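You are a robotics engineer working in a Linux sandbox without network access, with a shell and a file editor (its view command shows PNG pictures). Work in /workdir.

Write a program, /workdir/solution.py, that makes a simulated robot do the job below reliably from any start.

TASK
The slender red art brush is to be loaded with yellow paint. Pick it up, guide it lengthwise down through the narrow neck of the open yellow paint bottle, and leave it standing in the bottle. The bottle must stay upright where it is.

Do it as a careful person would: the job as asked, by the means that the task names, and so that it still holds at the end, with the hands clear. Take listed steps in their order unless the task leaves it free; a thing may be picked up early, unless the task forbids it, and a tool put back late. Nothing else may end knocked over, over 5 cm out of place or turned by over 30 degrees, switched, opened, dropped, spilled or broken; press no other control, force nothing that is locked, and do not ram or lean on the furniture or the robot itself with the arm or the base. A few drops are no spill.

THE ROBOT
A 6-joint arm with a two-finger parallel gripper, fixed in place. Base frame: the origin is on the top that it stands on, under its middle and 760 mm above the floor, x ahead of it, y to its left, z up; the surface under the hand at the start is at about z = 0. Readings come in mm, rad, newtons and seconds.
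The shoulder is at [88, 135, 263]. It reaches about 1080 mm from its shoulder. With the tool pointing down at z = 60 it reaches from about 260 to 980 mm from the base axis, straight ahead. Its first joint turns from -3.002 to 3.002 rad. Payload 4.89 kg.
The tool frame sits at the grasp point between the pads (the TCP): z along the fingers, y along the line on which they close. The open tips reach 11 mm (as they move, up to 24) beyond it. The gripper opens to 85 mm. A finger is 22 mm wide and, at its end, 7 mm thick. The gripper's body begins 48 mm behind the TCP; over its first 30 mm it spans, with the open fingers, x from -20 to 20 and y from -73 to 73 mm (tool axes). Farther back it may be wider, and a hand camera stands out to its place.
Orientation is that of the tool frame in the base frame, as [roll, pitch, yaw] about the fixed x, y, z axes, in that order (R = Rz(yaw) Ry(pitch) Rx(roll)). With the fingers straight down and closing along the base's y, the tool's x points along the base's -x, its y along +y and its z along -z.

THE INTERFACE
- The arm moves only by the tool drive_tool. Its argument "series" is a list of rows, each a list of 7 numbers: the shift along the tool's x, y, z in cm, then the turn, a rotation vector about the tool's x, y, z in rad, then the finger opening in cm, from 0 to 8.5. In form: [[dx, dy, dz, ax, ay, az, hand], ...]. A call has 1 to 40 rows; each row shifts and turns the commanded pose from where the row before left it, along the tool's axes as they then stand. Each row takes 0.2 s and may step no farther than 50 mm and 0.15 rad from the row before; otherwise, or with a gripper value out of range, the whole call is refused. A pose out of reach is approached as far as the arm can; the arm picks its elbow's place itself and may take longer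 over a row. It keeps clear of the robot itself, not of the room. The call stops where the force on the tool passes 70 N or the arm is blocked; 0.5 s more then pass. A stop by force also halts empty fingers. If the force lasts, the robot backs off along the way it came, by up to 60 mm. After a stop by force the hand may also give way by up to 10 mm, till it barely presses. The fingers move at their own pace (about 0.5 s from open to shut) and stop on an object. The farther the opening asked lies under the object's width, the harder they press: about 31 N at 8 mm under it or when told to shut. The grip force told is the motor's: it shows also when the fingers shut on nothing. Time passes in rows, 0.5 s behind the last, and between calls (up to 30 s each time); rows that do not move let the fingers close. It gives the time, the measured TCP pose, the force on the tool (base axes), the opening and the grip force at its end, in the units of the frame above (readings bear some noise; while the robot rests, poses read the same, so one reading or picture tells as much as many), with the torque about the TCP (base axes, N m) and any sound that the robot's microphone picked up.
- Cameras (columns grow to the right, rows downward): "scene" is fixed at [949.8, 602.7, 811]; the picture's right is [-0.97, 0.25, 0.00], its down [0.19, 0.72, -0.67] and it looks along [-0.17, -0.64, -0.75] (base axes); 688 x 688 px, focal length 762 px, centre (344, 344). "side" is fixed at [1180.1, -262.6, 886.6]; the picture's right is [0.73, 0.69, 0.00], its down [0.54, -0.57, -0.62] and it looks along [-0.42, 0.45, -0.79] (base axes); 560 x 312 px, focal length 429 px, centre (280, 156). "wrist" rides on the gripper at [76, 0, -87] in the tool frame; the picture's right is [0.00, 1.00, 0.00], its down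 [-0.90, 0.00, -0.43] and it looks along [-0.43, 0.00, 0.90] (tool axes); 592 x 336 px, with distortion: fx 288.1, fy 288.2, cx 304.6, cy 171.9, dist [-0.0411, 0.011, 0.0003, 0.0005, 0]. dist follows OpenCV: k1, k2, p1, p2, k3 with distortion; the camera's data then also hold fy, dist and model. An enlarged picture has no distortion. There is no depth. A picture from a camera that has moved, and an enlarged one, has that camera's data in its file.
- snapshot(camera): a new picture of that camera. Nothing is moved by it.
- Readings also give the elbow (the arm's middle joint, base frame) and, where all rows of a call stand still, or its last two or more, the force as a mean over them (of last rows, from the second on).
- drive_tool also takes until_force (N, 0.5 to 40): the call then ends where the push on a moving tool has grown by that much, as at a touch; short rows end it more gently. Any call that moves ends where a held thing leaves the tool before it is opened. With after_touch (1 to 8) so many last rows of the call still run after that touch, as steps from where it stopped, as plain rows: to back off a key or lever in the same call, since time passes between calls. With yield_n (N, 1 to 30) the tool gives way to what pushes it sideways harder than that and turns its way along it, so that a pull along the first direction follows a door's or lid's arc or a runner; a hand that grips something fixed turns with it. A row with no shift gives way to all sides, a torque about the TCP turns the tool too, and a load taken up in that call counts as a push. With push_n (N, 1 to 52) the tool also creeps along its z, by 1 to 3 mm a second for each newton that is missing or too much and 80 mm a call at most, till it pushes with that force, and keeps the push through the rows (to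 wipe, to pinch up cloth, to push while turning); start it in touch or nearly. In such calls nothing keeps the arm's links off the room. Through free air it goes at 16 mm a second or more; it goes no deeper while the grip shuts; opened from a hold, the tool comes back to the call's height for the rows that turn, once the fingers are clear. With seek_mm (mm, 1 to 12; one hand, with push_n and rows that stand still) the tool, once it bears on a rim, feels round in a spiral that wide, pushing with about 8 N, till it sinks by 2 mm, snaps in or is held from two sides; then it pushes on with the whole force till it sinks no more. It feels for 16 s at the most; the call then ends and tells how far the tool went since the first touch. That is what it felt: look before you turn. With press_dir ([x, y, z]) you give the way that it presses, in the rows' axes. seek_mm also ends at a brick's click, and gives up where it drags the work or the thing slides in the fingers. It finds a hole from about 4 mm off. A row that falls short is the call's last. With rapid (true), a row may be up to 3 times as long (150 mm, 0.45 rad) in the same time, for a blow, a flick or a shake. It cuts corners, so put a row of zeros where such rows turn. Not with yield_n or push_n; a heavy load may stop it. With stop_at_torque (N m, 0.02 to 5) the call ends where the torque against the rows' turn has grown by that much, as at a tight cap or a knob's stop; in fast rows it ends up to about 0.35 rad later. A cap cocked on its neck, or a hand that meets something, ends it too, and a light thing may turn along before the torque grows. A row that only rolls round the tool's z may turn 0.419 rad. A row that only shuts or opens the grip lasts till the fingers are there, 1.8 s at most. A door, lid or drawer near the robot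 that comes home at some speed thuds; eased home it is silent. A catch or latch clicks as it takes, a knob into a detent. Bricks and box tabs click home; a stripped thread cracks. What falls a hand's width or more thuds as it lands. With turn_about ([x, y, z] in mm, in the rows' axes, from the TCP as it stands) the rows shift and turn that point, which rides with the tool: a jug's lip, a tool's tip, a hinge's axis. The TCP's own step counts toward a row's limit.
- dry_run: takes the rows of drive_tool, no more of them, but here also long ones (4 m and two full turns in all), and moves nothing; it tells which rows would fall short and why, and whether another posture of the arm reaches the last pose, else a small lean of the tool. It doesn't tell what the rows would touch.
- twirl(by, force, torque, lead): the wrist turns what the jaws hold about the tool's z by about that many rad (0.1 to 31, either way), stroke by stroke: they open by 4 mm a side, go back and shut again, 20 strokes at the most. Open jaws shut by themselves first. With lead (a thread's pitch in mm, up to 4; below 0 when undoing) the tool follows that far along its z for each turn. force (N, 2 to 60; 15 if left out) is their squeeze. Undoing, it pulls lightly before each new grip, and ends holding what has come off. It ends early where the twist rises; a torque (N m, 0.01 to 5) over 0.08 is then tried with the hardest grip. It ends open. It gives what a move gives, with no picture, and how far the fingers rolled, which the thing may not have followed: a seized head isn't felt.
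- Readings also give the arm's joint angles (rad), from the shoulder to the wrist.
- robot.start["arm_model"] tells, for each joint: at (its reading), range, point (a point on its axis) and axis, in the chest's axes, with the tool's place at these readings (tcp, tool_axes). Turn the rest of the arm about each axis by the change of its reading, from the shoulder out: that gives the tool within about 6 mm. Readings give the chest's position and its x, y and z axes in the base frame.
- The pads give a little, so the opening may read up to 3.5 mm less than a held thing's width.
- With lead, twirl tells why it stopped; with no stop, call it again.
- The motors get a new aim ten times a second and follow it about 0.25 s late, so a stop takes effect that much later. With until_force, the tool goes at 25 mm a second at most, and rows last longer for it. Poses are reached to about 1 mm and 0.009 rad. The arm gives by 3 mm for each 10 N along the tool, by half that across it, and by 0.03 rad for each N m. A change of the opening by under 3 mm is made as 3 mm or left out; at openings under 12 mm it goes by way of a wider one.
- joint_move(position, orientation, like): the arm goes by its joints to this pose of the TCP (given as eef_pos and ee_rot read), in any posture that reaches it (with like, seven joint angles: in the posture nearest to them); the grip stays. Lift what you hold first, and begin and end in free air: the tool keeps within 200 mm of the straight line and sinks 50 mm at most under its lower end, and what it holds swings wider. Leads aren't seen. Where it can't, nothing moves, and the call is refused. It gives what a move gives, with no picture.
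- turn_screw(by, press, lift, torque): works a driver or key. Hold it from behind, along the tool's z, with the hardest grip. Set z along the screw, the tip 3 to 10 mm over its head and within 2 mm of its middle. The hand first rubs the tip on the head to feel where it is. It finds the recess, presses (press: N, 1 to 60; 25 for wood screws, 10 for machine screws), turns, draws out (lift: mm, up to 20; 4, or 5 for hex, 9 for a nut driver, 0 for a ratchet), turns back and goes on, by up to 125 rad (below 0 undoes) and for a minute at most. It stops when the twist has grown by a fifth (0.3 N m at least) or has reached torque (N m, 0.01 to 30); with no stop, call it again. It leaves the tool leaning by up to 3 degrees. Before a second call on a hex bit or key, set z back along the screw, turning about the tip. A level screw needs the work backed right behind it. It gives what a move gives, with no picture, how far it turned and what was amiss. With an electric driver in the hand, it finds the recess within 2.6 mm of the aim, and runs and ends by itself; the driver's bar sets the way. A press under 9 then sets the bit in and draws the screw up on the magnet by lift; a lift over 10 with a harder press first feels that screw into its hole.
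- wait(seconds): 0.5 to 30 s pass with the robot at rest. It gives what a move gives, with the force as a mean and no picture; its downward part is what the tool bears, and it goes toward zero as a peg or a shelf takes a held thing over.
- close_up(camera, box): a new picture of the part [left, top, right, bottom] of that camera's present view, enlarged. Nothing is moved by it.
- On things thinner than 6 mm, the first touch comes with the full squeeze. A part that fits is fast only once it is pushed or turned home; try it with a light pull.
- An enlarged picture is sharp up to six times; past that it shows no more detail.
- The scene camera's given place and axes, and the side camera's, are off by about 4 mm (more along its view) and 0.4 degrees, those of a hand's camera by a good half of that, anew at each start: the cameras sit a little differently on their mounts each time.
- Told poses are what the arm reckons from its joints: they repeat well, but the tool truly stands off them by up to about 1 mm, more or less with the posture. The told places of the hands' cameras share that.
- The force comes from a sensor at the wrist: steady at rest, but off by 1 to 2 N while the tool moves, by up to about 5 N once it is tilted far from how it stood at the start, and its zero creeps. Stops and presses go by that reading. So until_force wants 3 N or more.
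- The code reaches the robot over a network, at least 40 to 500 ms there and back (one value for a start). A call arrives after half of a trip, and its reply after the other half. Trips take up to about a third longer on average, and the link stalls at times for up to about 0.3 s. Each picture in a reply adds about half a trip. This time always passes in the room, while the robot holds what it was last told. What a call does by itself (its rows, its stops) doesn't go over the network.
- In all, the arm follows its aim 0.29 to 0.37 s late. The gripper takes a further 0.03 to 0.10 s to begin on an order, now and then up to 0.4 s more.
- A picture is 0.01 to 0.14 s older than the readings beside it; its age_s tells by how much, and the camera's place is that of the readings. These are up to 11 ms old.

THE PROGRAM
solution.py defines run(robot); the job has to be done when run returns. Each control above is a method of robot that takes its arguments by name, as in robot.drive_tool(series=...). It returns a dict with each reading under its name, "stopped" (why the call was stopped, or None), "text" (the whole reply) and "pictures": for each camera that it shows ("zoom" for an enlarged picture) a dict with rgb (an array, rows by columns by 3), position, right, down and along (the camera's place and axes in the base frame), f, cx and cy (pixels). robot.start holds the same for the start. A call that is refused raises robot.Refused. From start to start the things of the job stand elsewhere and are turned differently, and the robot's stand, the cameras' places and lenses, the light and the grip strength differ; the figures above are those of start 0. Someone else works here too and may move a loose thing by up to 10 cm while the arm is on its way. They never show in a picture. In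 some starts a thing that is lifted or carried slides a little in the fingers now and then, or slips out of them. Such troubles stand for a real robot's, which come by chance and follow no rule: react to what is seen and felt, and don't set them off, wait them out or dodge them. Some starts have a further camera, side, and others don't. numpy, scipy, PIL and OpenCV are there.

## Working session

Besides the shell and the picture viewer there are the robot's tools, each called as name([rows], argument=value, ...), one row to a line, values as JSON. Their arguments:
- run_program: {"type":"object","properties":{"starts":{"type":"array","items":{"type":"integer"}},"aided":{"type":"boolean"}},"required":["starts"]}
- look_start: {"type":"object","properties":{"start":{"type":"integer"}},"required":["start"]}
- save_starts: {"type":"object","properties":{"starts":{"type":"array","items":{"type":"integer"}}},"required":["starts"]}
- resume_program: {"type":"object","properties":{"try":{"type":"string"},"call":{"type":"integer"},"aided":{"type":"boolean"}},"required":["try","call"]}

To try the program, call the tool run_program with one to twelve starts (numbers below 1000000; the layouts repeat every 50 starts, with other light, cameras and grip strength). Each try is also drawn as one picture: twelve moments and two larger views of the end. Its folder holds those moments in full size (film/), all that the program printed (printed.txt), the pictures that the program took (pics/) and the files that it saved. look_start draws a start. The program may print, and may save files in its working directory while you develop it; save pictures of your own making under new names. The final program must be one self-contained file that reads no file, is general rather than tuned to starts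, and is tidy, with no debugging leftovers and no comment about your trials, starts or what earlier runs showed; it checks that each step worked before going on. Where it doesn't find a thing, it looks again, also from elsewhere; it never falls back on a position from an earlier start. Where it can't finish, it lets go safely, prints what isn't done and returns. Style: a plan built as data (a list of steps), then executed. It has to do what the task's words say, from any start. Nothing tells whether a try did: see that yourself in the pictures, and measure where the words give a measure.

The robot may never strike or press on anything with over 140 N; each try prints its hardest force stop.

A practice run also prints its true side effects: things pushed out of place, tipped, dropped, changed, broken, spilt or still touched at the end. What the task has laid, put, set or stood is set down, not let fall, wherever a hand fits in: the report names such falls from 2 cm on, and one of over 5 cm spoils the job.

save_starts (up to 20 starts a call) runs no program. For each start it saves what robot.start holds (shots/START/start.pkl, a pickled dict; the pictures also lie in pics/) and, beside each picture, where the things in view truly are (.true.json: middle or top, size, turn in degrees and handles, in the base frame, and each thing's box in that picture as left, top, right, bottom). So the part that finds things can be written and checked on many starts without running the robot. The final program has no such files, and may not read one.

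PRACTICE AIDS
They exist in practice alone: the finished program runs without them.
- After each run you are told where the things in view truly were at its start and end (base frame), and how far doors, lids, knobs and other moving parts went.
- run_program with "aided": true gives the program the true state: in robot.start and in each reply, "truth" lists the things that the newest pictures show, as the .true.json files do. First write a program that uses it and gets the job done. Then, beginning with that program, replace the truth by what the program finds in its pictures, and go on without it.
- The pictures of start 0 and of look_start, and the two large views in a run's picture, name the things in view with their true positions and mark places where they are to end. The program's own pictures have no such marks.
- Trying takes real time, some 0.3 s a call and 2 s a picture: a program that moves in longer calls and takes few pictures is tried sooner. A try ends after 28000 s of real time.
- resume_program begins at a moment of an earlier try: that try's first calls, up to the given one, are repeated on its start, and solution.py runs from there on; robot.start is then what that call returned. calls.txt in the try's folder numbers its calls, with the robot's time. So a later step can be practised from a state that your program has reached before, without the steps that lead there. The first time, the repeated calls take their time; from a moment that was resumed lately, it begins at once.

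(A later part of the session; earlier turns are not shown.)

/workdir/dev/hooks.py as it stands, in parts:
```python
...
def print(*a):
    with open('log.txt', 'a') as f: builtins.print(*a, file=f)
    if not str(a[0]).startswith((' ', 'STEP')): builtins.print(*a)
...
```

run_program(starts=[45,46,47,48,49,208,212,234,262,284,358,404], aided=false)

```text
start 45: the program ran to its end; ended at 141 s after 103 calls; force stops 0; side effects: none; picture: runs/022_start45/film.png
truly, at the start (base frame, mm): art brush middle [1014.0, 166.0, 5.0], turned 115.0 degrees; yellow paint bottle middle [845.0, 56.0, 77.0], turned 40.0 degrees; torch gas wheel middle [200.0, 266.0, 162.0], turned to 0.0 degrees (shut 0.0, open 120.0); torch igniter button middle [200.0, 239.0, 135.0], slid to -0.0 (shut 0.0, open 6.0); gas torch middle [200.0, 292.0, 78.0], turned 0.0 degrees; water spray bottle trigger middle [71.0, 410.0, 180.0], turned to -0.0 degrees (shut 0.0, open 20.0); water spray bottle middle [100.0, 420.0, 112.0], turned 20.0 degrees; butane refill can middle [100.0, 210.0, 85.0], turned 12.0 degrees
truly, at the end (base frame, mm): art brush middle [840.0, 58.0, 116.0], turned -40.0 degrees; yellow paint bottle middle [845.0, 56.0, 77.0], turned 40.0 degrees; white paint cup middle [865.0, 233.0, 40.0], turned 0.0 degrees; orange-tipped stir stick middle [948.0, 377.0, 54.0], turned -125.0 degrees; orange paint cup middle [955.0, 387.0, 40.0], turned 0.0 degrees; pencil middle [680.0, 0.0, 4.0], turned 0.0 degrees; layered paint cup middle [672.0, 386.0, 40.0], turned 0.0 degrees; yellow paint bottle cap middle [580.0, 130.0, 9.0], turned 0.0 degrees; nearly empty white cup middle [1175.0, 235.0, 40.0], turned 0.0 degrees; white-tipped stir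 stick middle [1184.0, 244.0, 54.0], turned 45.0 degrees; paint-stained planner sheet middle [694.0, 417.0, 0.0], its own corners [[531.0, 212.0, 0.0], [840.0, 199.0, 0.0], [857.0, 623.0, 0.0], [549.0, 636.0, 0.0]], 100% lying open
truly, parts that move: torch gas wheel turns from 0 (shut) to 120 (open) degrees: 0 at the start, 0 to 0 on the way, 0 at the end; torch igniter button slides from 0 (shut) to 6 (open) mm: -0 at the start, -0 to -0 on the way, -0 at the end; water spray bottle trigger turns from 0 (shut) to 20 (open) degrees: -0 at the start, -0 to -0 on the way, -0 at the end
lay the brush ready: the brush no longer lies where it was seen
The brush stands in the yellow paint bottle.

start 46: the program ran to its end; ended at 73 s after 58 calls; force stops 0; side effects: none; picture: runs/022_start46/film.png
truly, at the start (base frame, mm): art brush middle [716.0, 22.0, 5.0], turned -87.0 degrees; yellow paint bottle middle [947.0, 95.0, 77.0], turned -8.0 degrees; yellow paint bottle cap middle [530.0, 130.0, 9.0], turned 0.0 degrees; layered paint cup middle [622.0, 386.0, 40.0], turned 0.0 degrees; white paint cup middle [815.0, 233.0, 40.0], turned 0.0 degrees; pencil middle [565.0, 0.0, 4.0], turned 0.0 degrees
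truly, at the end (base frame, mm): art brush middle [944.0, 90.0, 116.0], turned 30.0 degrees; yellow paint bottle middle [947.0, 95.0, 77.0], turned -8.0 degrees; white paint cup middle [815.0, 233.0, 40.0], turned 0.0 degrees; orange-tipped stir stick middle [898.0, 377.0, 54.0], turned -125.0 degrees; orange paint cup middle [905.0, 387.0, 40.0], turned 0.0 degrees; white-tipped stir stick middle [1134.0, 244.0, 54.0], turned 45.0 degrees; nearly empty white cup middle [1125.0, 235.0, 40.0], turned 0.0 degrees; drained green cup middle [915.0, 501.0, 40.0], turned 0.0 degrees; teal paint cup middle [1022.0, 478.0, 40.0], turned 0.0 degrees; teal-tipped stir stick middle [1032.0, 486.0, 54.0], turned 38.0 degrees; layered paint cup middle [622.0, 386.0, 40.0], turned 0.0 degrees
The brush stands in the yellow paint bottle.

start 47: the program ran to its end; ended at 97 s after 86 calls; force stops 0; side effects: none; picture: runs/022_start47/film.png
truly, at the start (base frame, mm): art brush middle [848.0, 70.0, 5.0], turned -96.0 degrees; yellow paint bottle middle [705.0, 120.0, 77.0], turned -25.0 degrees; pencil middle [615.0, 0.0, 4.0], turned 0.0 degrees; yellow paint bottle cap middle [580.0, 130.0, 9.0], turned 0.0 degrees
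truly, at the end (base frame, mm): art brush middle [702.0, 115.0, 116.0], turned 60.0 degrees; yellow paint bottle middle [705.0, 120.0, 77.0], turned -25.0 degrees; yellow paint bottle cap middle [580.0, 130.0, 9.0], turned 0.0 degrees; pencil middle [615.0, 0.0, 4.0], turned 0.0 degrees; layered paint cup middle [672.0, 386.0, 40.0], turned 0.0 degrees; white paint cup middle [865.0, 233.0, 40.0], turned 0.0 degrees; paint-stained planner sheet middle [694.0, 417.0, 0.0], its own corners [[531.0, 212.0, 0.0], [840.0, 199.0, 0.0], [857.0, 623.0, 0.0], [549.0, 636.0, 0.0]], 100% lying open
lay the brush ready: the brush has been moved
The brush stands in the yellow paint bottle.

start 48: the program ran to its end; ended at 95 s after 58 calls; force stops 0; side effects: none; picture: runs/022_start48/film.png
truly, at the start (base frame, mm): art brush middle [694.0, -91.0, 5.0], turned 18.0 degrees; yellow paint bottle middle [713.0, 145.0, 77.0], turned 174.0 degrees; yellow paint bottle cap middle [580.0, 130.0, 9.0], turned 0.0 degrees; pencil middle [552.0, 0.0, 4.0], turned 0.0 degrees; torch gas wheel middle [200.0, 266.0, 162.0], turned to 0.0 degrees (shut 0.0, open 120.0)
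truly, at the end (base frame, mm): art brush middle [717.0, 146.0, 116.0], turned -172.0 degrees; yellow paint bottle middle [713.0, 145.0, 77.0], turned 174.0 degrees; yellow paint bottle cap middle [580.0, 130.0, 9.0], turned 0.0 degrees; pencil middle [552.0, 0.0, 4.0], turned 0.0 degrees; layered paint cup middle [672.0, 386.0, 40.0], turned 0.0 degrees; white paint cup middle [865.0, 233.0, 40.0], turned 0.0 degrees; paint-stained planner sheet middle [694.0, 417.0, 0.0], its own corners [[531.0, 212.0, 0.0], [840.0, 199.0, 0.0], [857.0, 623.0, 0.0], [549.0, 636.0, 0.0]], 100% lying open
truly, parts that move: torch gas wheel turns from 0 (shut) to 120 (open) degrees: 0 at the start, 0 to 0 on the way, 0 at the end
The brush stands in the yellow paint bottle.

start 49: the program ran to its end; ended at 128 s after 88 calls; force stops 0; side effects: none; picture: runs/022_start49/film.png
truly, at the start (base frame, mm): art brush middle [795.0, 212.0, 5.0], turned -56.0 degrees; yellow paint bottle middle [669.0, -98.0, 77.0], turned 2.0 degrees; yellow paint bottle cap middle [380.0, 130.0, 9.0], turned 0.0 degrees
truly, at the end (base frame, mm): art brush middle [664.0, -99.0, 116.0], turned -9.0 degrees; yellow paint bottle middle [669.0, -98.0, 77.0], turned 2.0 degrees; pencil middle [471.0, 0.0, 4.0], turned 0.0 degrees; white paint cup middle [665.0, 233.0, 40.0], turned 0.0 degrees; yellow paint bottle cap middle [380.0, 130.0, 9.0], turned 0.0 degrees
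truly, parts that move: kitchen scale tare button slides from 0 (shut) to 2 (open) mm: -0 at the start, -0 to -0 on the way, -0 at the end
lay the brush ready: the brush has slipped out of the fingers
The brush stands in the yellow paint bottle.

start 208: the program ran to its end; ended at 116 s after 91 calls; force stops 0; side effects: none; picture: runs/022_start208/film.png
truly, at the start (base frame, mm): art brush middle [999.0, 6.0, 5.0], turned -93.0 degrees; yellow paint bottle middle [849.0, -107.0, 77.0], turned 15.0 degrees
truly, at the end (base frame, mm): art brush middle [850.0, -111.0, 116.0], turned 101.0 degrees; yellow paint bottle middle [849.0, -107.0, 77.0], turned 15.0 degrees; pencil middle [604.0, 0.0, 4.0], turned 0.0 degrees; white paint cup middle [865.0, 233.0, 40.0], turned 0.0 degrees; yellow paint bottle cap middle [580.0, 130.0, 9.0], turned 0.0 degrees
lay the brush ready: the brush has slipped out of the fingers
The brush stands in the yellow paint bottle.

start 212: the program ran to its end; ended at 191 s after 108 calls; force stops 0; side effects: none; picture: runs/022_start212/film.png
truly, at the start (base frame, mm): art brush middle [946.0, -9.0, 5.0], turned -129.0 degrees; yellow paint bottle middle [691.0, -96.0, 77.0], turned 155.0 degrees; torch gas wheel middle [200.0, 266.0, 162.0], turned to 0.0 degrees (shut 0.0, open 120.0); gas torch middle [200.0, 292.0, 78.0], turned 0.0 degrees
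truly, at the end (base frame, mm): art brush middle [686.0, -93.0, 116.0], turned -18.0 degrees; yellow paint bottle middle [691.0, -96.0, 77.0], turned 155.0 degrees; pencil middle [554.0, 0.0, 4.0], turned 0.0 degrees; yellow paint bottle cap middle [580.0, 130.0, 9.0], turned 0.0 degrees; white paint cup middle [865.0, 233.0, 40.0], turned 0.0 degrees
truly, parts that move: torch gas wheel turns from 0 (shut) to 120 (open) degrees: 0 at the start, 0 to 0 on the way, 0 at the end
lay the brush ready: the brush no longer lies where it was seen
The brush stands in the yellow paint bottle.

start 234: the program ran to its end; ended at 161 s after 127 calls; force stops 0; side effects: none; picture: runs/022_start234/film.png
truly, at the start (base frame, mm): art brush middle [862.0, 21.0, 5.0], turned -50.0 degrees; yellow paint bottle middle [694.0, 212.0, 77.0], turned 152.0 degrees; white paint cup middle [565.0, 233.0, 40.0], turned 0.0 degrees
truly, at the end (base frame, mm): art brush middle [694.0, 217.0, 116.0], turned -86.0 degrees; yellow paint bottle middle [694.0, 212.0, 77.0], turned 152.0 degrees; white paint cup middle [565.0, 233.0, 40.0], turned 0.0 degrees; orange-tipped stir stick middle [648.0, 377.0, 54.0], turned -125.0 degrees; orange paint cup middle [655.0, 387.0, 40.0], turned 0.0 degrees; white-tipped stir stick middle [884.0, 244.0, 54.0], turned 45.0 degrees; nearly empty white cup middle [875.0, 235.0, 40.0], turned 0.0 degrees; pencil middle [394.0, 0.0, 4.0], turned 0.0 degrees; layered paint cup middle [372.0, 386.0, 40.0], turned 0.0 degrees; drained green cup middle [665.0, 501.0, 40.0], turned 0.0 degrees; teal paint cup middle [772.0, 478.0, 40.0], turned 0.0 degrees; teal-tipped stir stick middle [782.0, 486.0, 54.0], turned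 38.0 degrees; yellow paint bottle cap middle [280.0, 130.0, 9.0], turned 0.0 degrees
truly, parts that move: dial turns from 0 (shut) to 355 (open) degrees: 0 at the start, 0 to 0 on the way, 0 at the end; kitchen scale tare button slides from 0 (shut) to 2 (open) mm: -0 at the start, -0 to -0 on the way, -0 at the end
pick up the brush: the brush has slipped out of the fingers
bring it to the bottle: the brush has slipped out of the fingers
pick up the brush: the brush no longer lies where it was seen
The brush stands in the yellow paint bottle.

start 262: the program ran to its end; ended at 152 s after 106 calls; force stops 0; side effects: none; picture: runs/022_start262/film.png
truly, at the start (base frame, mm): art brush middle [946.0, -9.0, 5.0], turned -129.0 degrees; yellow paint bottle middle [691.0, -96.0, 77.0], turned 155.0 degrees; yellow paint bottle cap middle [580.0, 130.0, 9.0], turned 0.0 degrees; pencil middle [554.0, 0.0, 4.0], turned 0.0 degrees; layered paint cup middle [672.0, 386.0, 40.0], turned 0.0 degrees; torch gas wheel middle [200.0, 266.0, 162.0], turned to 0.0 degrees (shut 0.0, open 120.0)
truly, at the end (base frame, mm): art brush middle [693.0, -91.0, 116.0], turned -100.0 degrees; yellow paint bottle middle [691.0, -96.0, 77.0], turned 155.0 degrees; pencil middle [554.0, 0.0, 4.0], turned 0.0 degrees; yellow paint bottle cap middle [580.0, 130.0, 9.0], turned 0.0 degrees; white paint cup middle [865.0, 233.0, 40.0], turned 0.0 degrees
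truly, parts that move: torch gas wheel turns from 0 (shut) to 120 (open) degrees: 0 at the start, 0 to 0 on the way, 0 at the end
pick up the brush: the brush no longer lies where it was seen
The brush stands in the yellow paint bottle.

start 284: the program ran to its end; ended at 137 s after 99 calls; force stops 0; side effects: none; picture: runs/022_start284/film.png
truly, at the start (base frame, mm): art brush middle [862.0, 21.0, 5.0], turned -50.0 degrees; yellow paint bottle middle [694.0, 212.0, 77.0], turned 152.0 degrees; white paint cup middle [565.0, 233.0, 40.0], turned 0.0 degrees; layered paint cup middle [372.0, 386.0, 40.0], turned 0.0 degrees; orange-tipped stir stick middle [648.0, 377.0, 54.0], turned -125.0 degrees; yellow paint bottle cap middle [280.0, 130.0, 9.0], turned 0.0 degrees; paint-stained planner sheet middle [394.0, 417.0, 0.0], its own corners [[231.0, 212.0, 0.0], [540.0, 199.0, 0.0], [557.0, 623.0, 0.0], [249.0, 636.0, 0.0]], 100% lying open; orange paint cup middle [655.0, 387.0, 40.0], turned 0.0 degrees; pencil middle [394.0, 0.0, 4.0], turned 0.0 degrees
truly, at the end (base frame, mm): art brush middle [698.0, 210.0, 116.0], turned 167.0 degrees; yellow paint bottle middle [694.0, 212.0, 77.0], turned 152.0 degrees; white paint cup middle [565.0, 233.0, 40.0], turned 0.0 degrees; orange-tipped stir stick middle [648.0, 377.0, 54.0], turned -125.0 degrees; orange paint cup middle [655.0, 387.0, 40.0], turned 0.0 degrees; white-tipped stir stick middle [884.0, 244.0, 54.0], turned 45.0 degrees; nearly empty white cup middle [875.0, 235.0, 40.0], turned 0.0 degrees; layered paint cup middle [372.0, 386.0, 40.0], turned 0.0 degrees; pencil middle [394.0, 0.0, 4.0], turned 0.0 degrees; drained green cup middle [665.0, 501.0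, 40.0], turned 0.0 degrees; teal paint cup middle [772.0, 478.0, 40.0], turned 0.0 degrees; teal-tipped stir stick middle [782.0, 486.0, 54.0], turned 38.0 degrees; paint-stained planner sheet middle [394.0, 417.0, 0.0], its own corners [[231.0, 212.0, 0.0], [540.0, 199.0, 0.0], [557.0, 623.0, 0.0], [249.0, 636.0, 0.0]], 100% lying open; yellow paint bottle cap middle [280.0, 130.0, 9.0], turned 0.0 degrees
truly, parts that move: dial turns from 0 (shut) to 355 (open) degrees: 0 at the start, 0 to 0 on the way, 0 at the end; kitchen scale tare button slides from 0 (shut) to 2 (open) mm: -0 at the start, -0 to -0 on the way, -0 at the end
pick up the brush: the brush has slipped out of the fingers
pick up the brush: the brush no longer lies where it was seen
The brush stands in the yellow paint bottle.

start 358: the program ran to its end; ended at 110 s after 84 calls; force stops 0; side effects: none; picture: runs/022_start358/film.png
truly, at the start (base frame, mm): art brush middle [999.0, 6.0, 5.0], turned -93.0 degrees; yellow paint bottle middle [849.0, -107.0, 77.0], turned 15.0 degrees; torch gas wheel middle [200.0, 266.0, 162.0], turned to 0.0 degrees (shut 0.0, open 120.0); torch igniter button middle [200.0, 239.0, 135.0], slid to -0.0 (shut 0.0, open 6.0); yellow paint bottle cap middle [580.0, 130.0, 9.0], turned 0.0 degrees; layered paint cup middle [672.0, 386.0, 40.0], turned 0.0 degrees; gas torch middle [200.0, 292.0, 78.0], turned 0.0 degrees
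truly, at the end (base frame, mm): art brush middle [853.0, -106.0, 116.0], turned -176.0 degrees; yellow paint bottle middle [849.0, -107.0, 77.0], turned 15.0 degrees; pencil middle [604.0, 0.0, 4.0], turned 0.0 degrees; yellow paint bottle cap middle [580.0, 130.0, 9.0], turned 0.0 degrees; white paint cup middle [865.0, 233.0, 40.0], turned 0.0 degrees
truly, parts that move: torch gas wheel turns from 0 (shut) to 120 (open) degrees: 0 at the start, 0 to 0 on the way, 0 at the end; torch igniter button slides from 0 (shut) to 6 (open) mm: -0 at the start, -0 to -0 on the way, -0 at the end
The brush stands in the yellow paint bottle.

start 404: the program ran to its end; ended at 175 s after 132 calls; force stops 0; side effects: none; picture: runs/022_start404/film.png
truly, at the start (base frame, mm): art brush middle [1029.0, -44.0, 5.0], turned 101.0 degrees; yellow paint bottle middle [783.0, -83.0, 77.0], turned 73.0 degrees
truly, at the end (base frame, mm): art brush middle [784.0, -78.0, 116.0], turned -112.0 degrees; yellow paint bottle middle [783.0, -83.0, 77.0], turned 73.0 degrees; pencil middle [666.0, 0.0, 4.0], turned 0.0 degrees; yellow paint bottle cap middle [580.0, 130.0, 9.0], turned 0.0 degrees; white paint cup middle [865.0, 233.0, 40.0], turned 0.0 degrees
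lay the brush ready: the brush no longer lies where it was seen
The brush stands in the yellow paint bottle.
```

```bash
cd /workdir && python3 - <<'E'
import glob
from PIL import Image, ImageDraw
runs = sorted(glob.glob('runs/021_*')) + sorted(glob.glob('runs/022_*'))
W,H = 400,300
sheet = Image.new('RGB',(W*5,H*5))
for i,r in enumerate(runs):
    im = Image.open(r+'/film.png').convert('RGB')
    w,h = im.size
    c = im.crop((w//2+120, 600, w-120, 900))
    ImageDraw.Draw(c).text((4,4), r.split('/')[-1], fill=(255,255,255))
    sheet.paste(c,(W*(i%5),H*(i//5)))
sheet.save('dev/ends_unaided.png')
print(len(runs))
E
echo "tries with slips: $(grep -l slipped runs/02[12]_*/printed.txt | wc -l), slips: $(cat runs/02[12]_*/printed.txt | grep -c slipped)"
echo "tries with brush elsewhere: $(grep -lE 'no longer lies|has been moved' runs/02[12]_*/printed.txt | wc -l)"
cat runs/02[12]_*/printed.txt | sort | uniq -c
cmp solution.py runs/022_start404/solution.py && cmp solution.py runs/021_start35/solution.py && echo same file
```

```text
22
tries with slips: 7, slips: 8
tries with brush elsewhere: 11
     22 The brush stands in the yellow paint bottle.
      2 bring it to the bottle: the brush has slipped out of the fingers
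      1 lay the brush ready: the brush has been moved
      2 lay the brush ready: the brush has slipped out of the fingers
      3 lay the brush ready: the brush no longer lies where it was seen
      1 pick up the brush: the brush has been moved
      4 pick up the brush: the brush has slipped out of the fingers
      6 pick up the brush: the brush no longer lies where it was seen
same file
```

View /workdir/dev/ends_unaided.png

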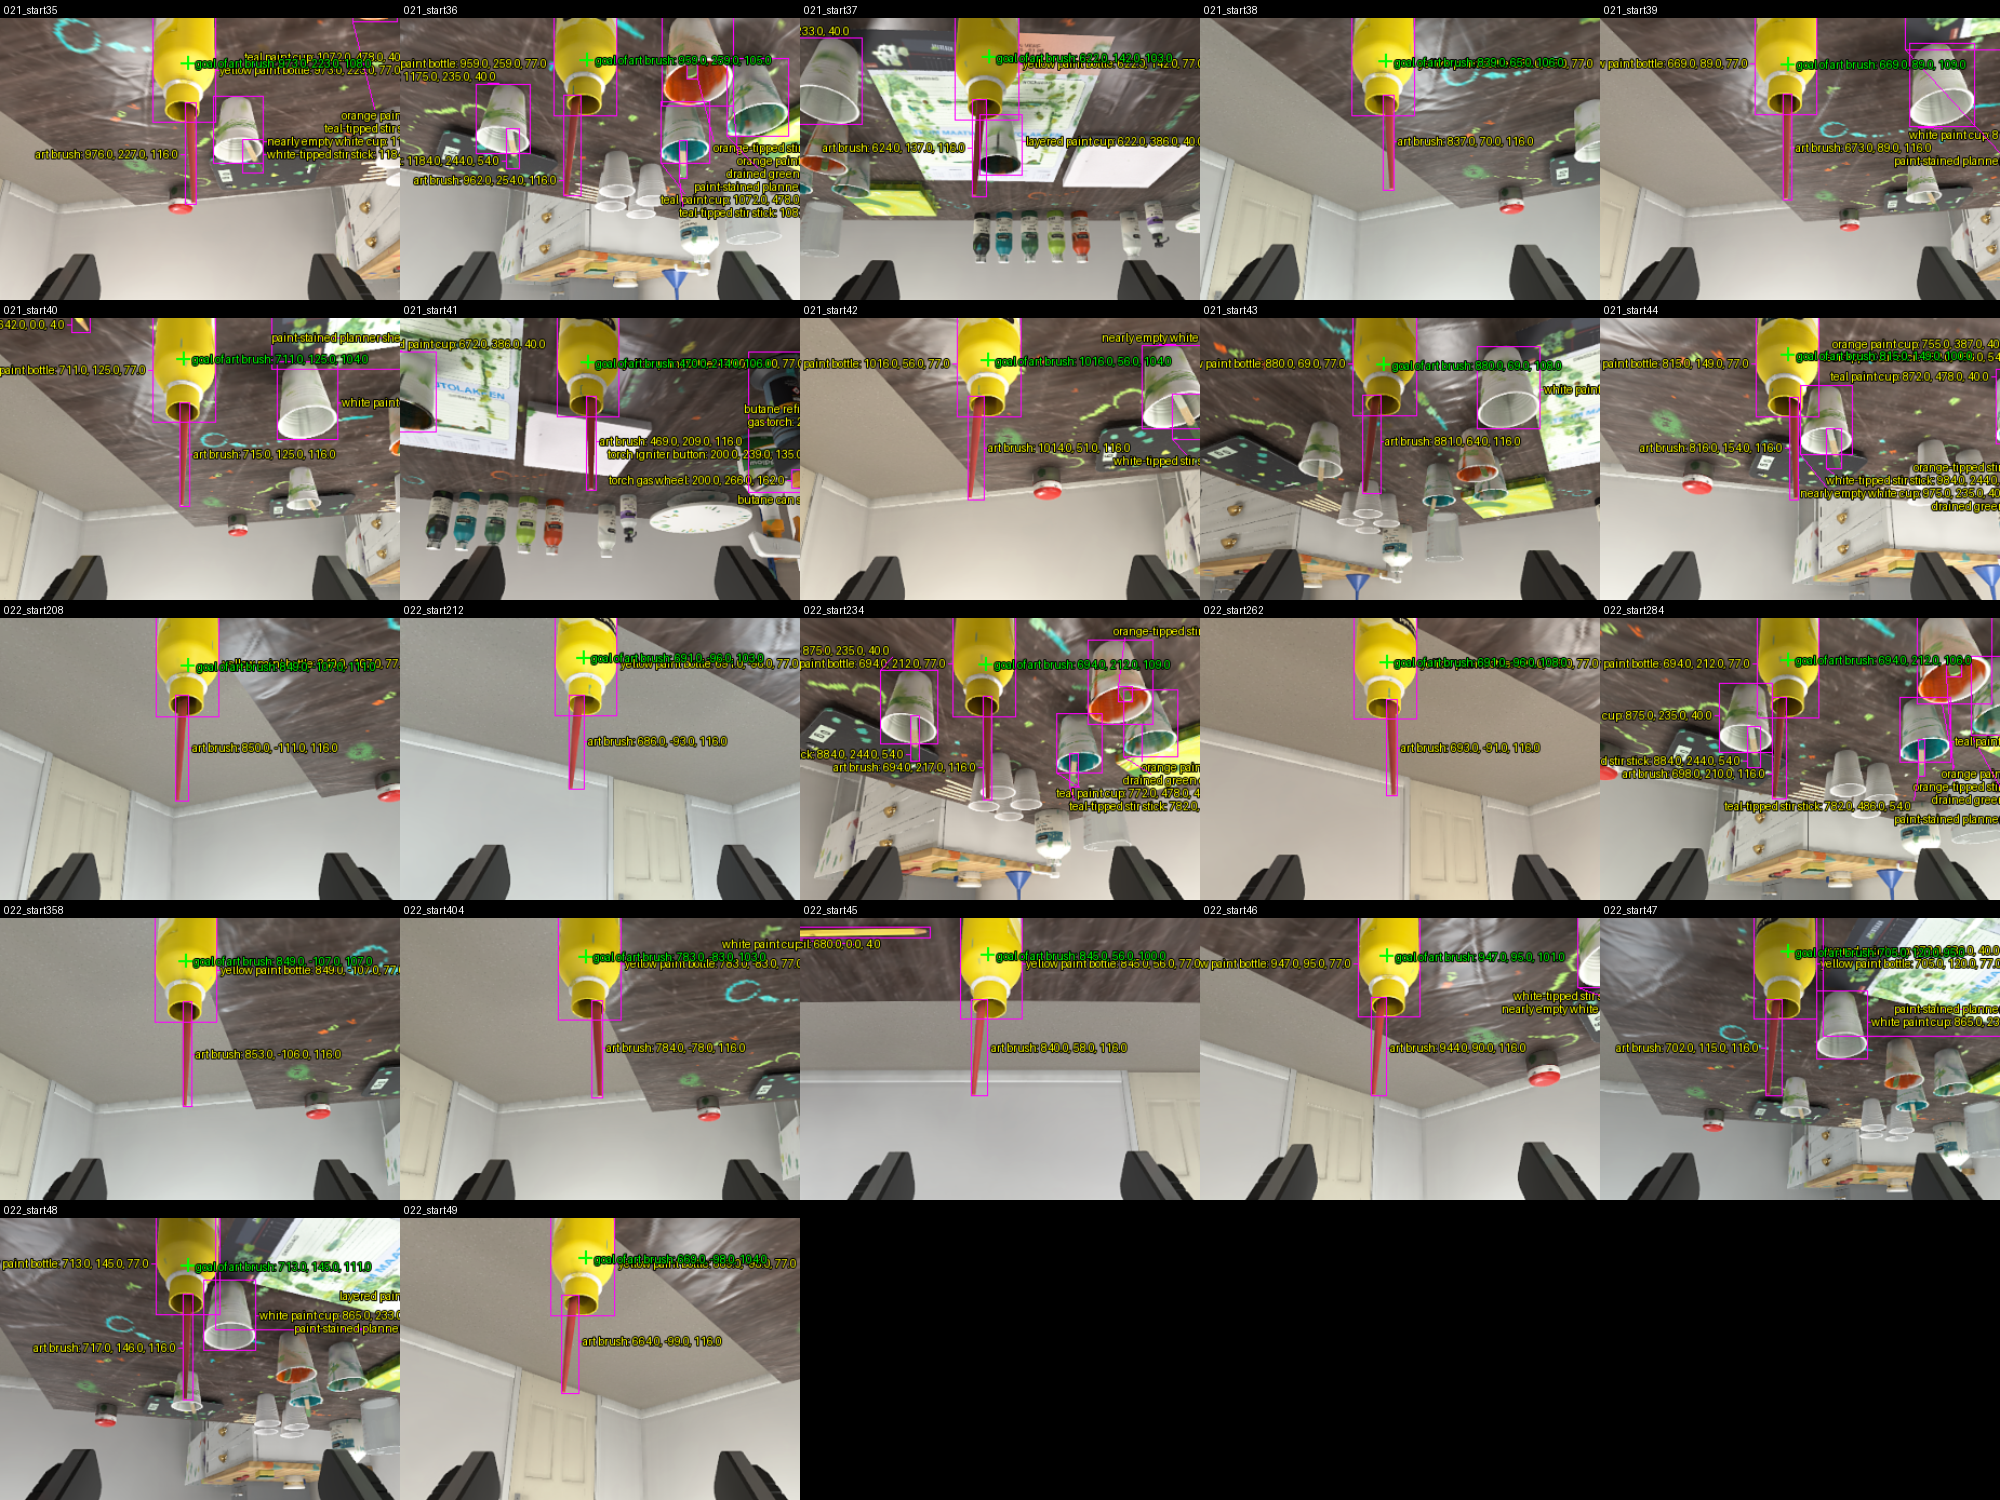

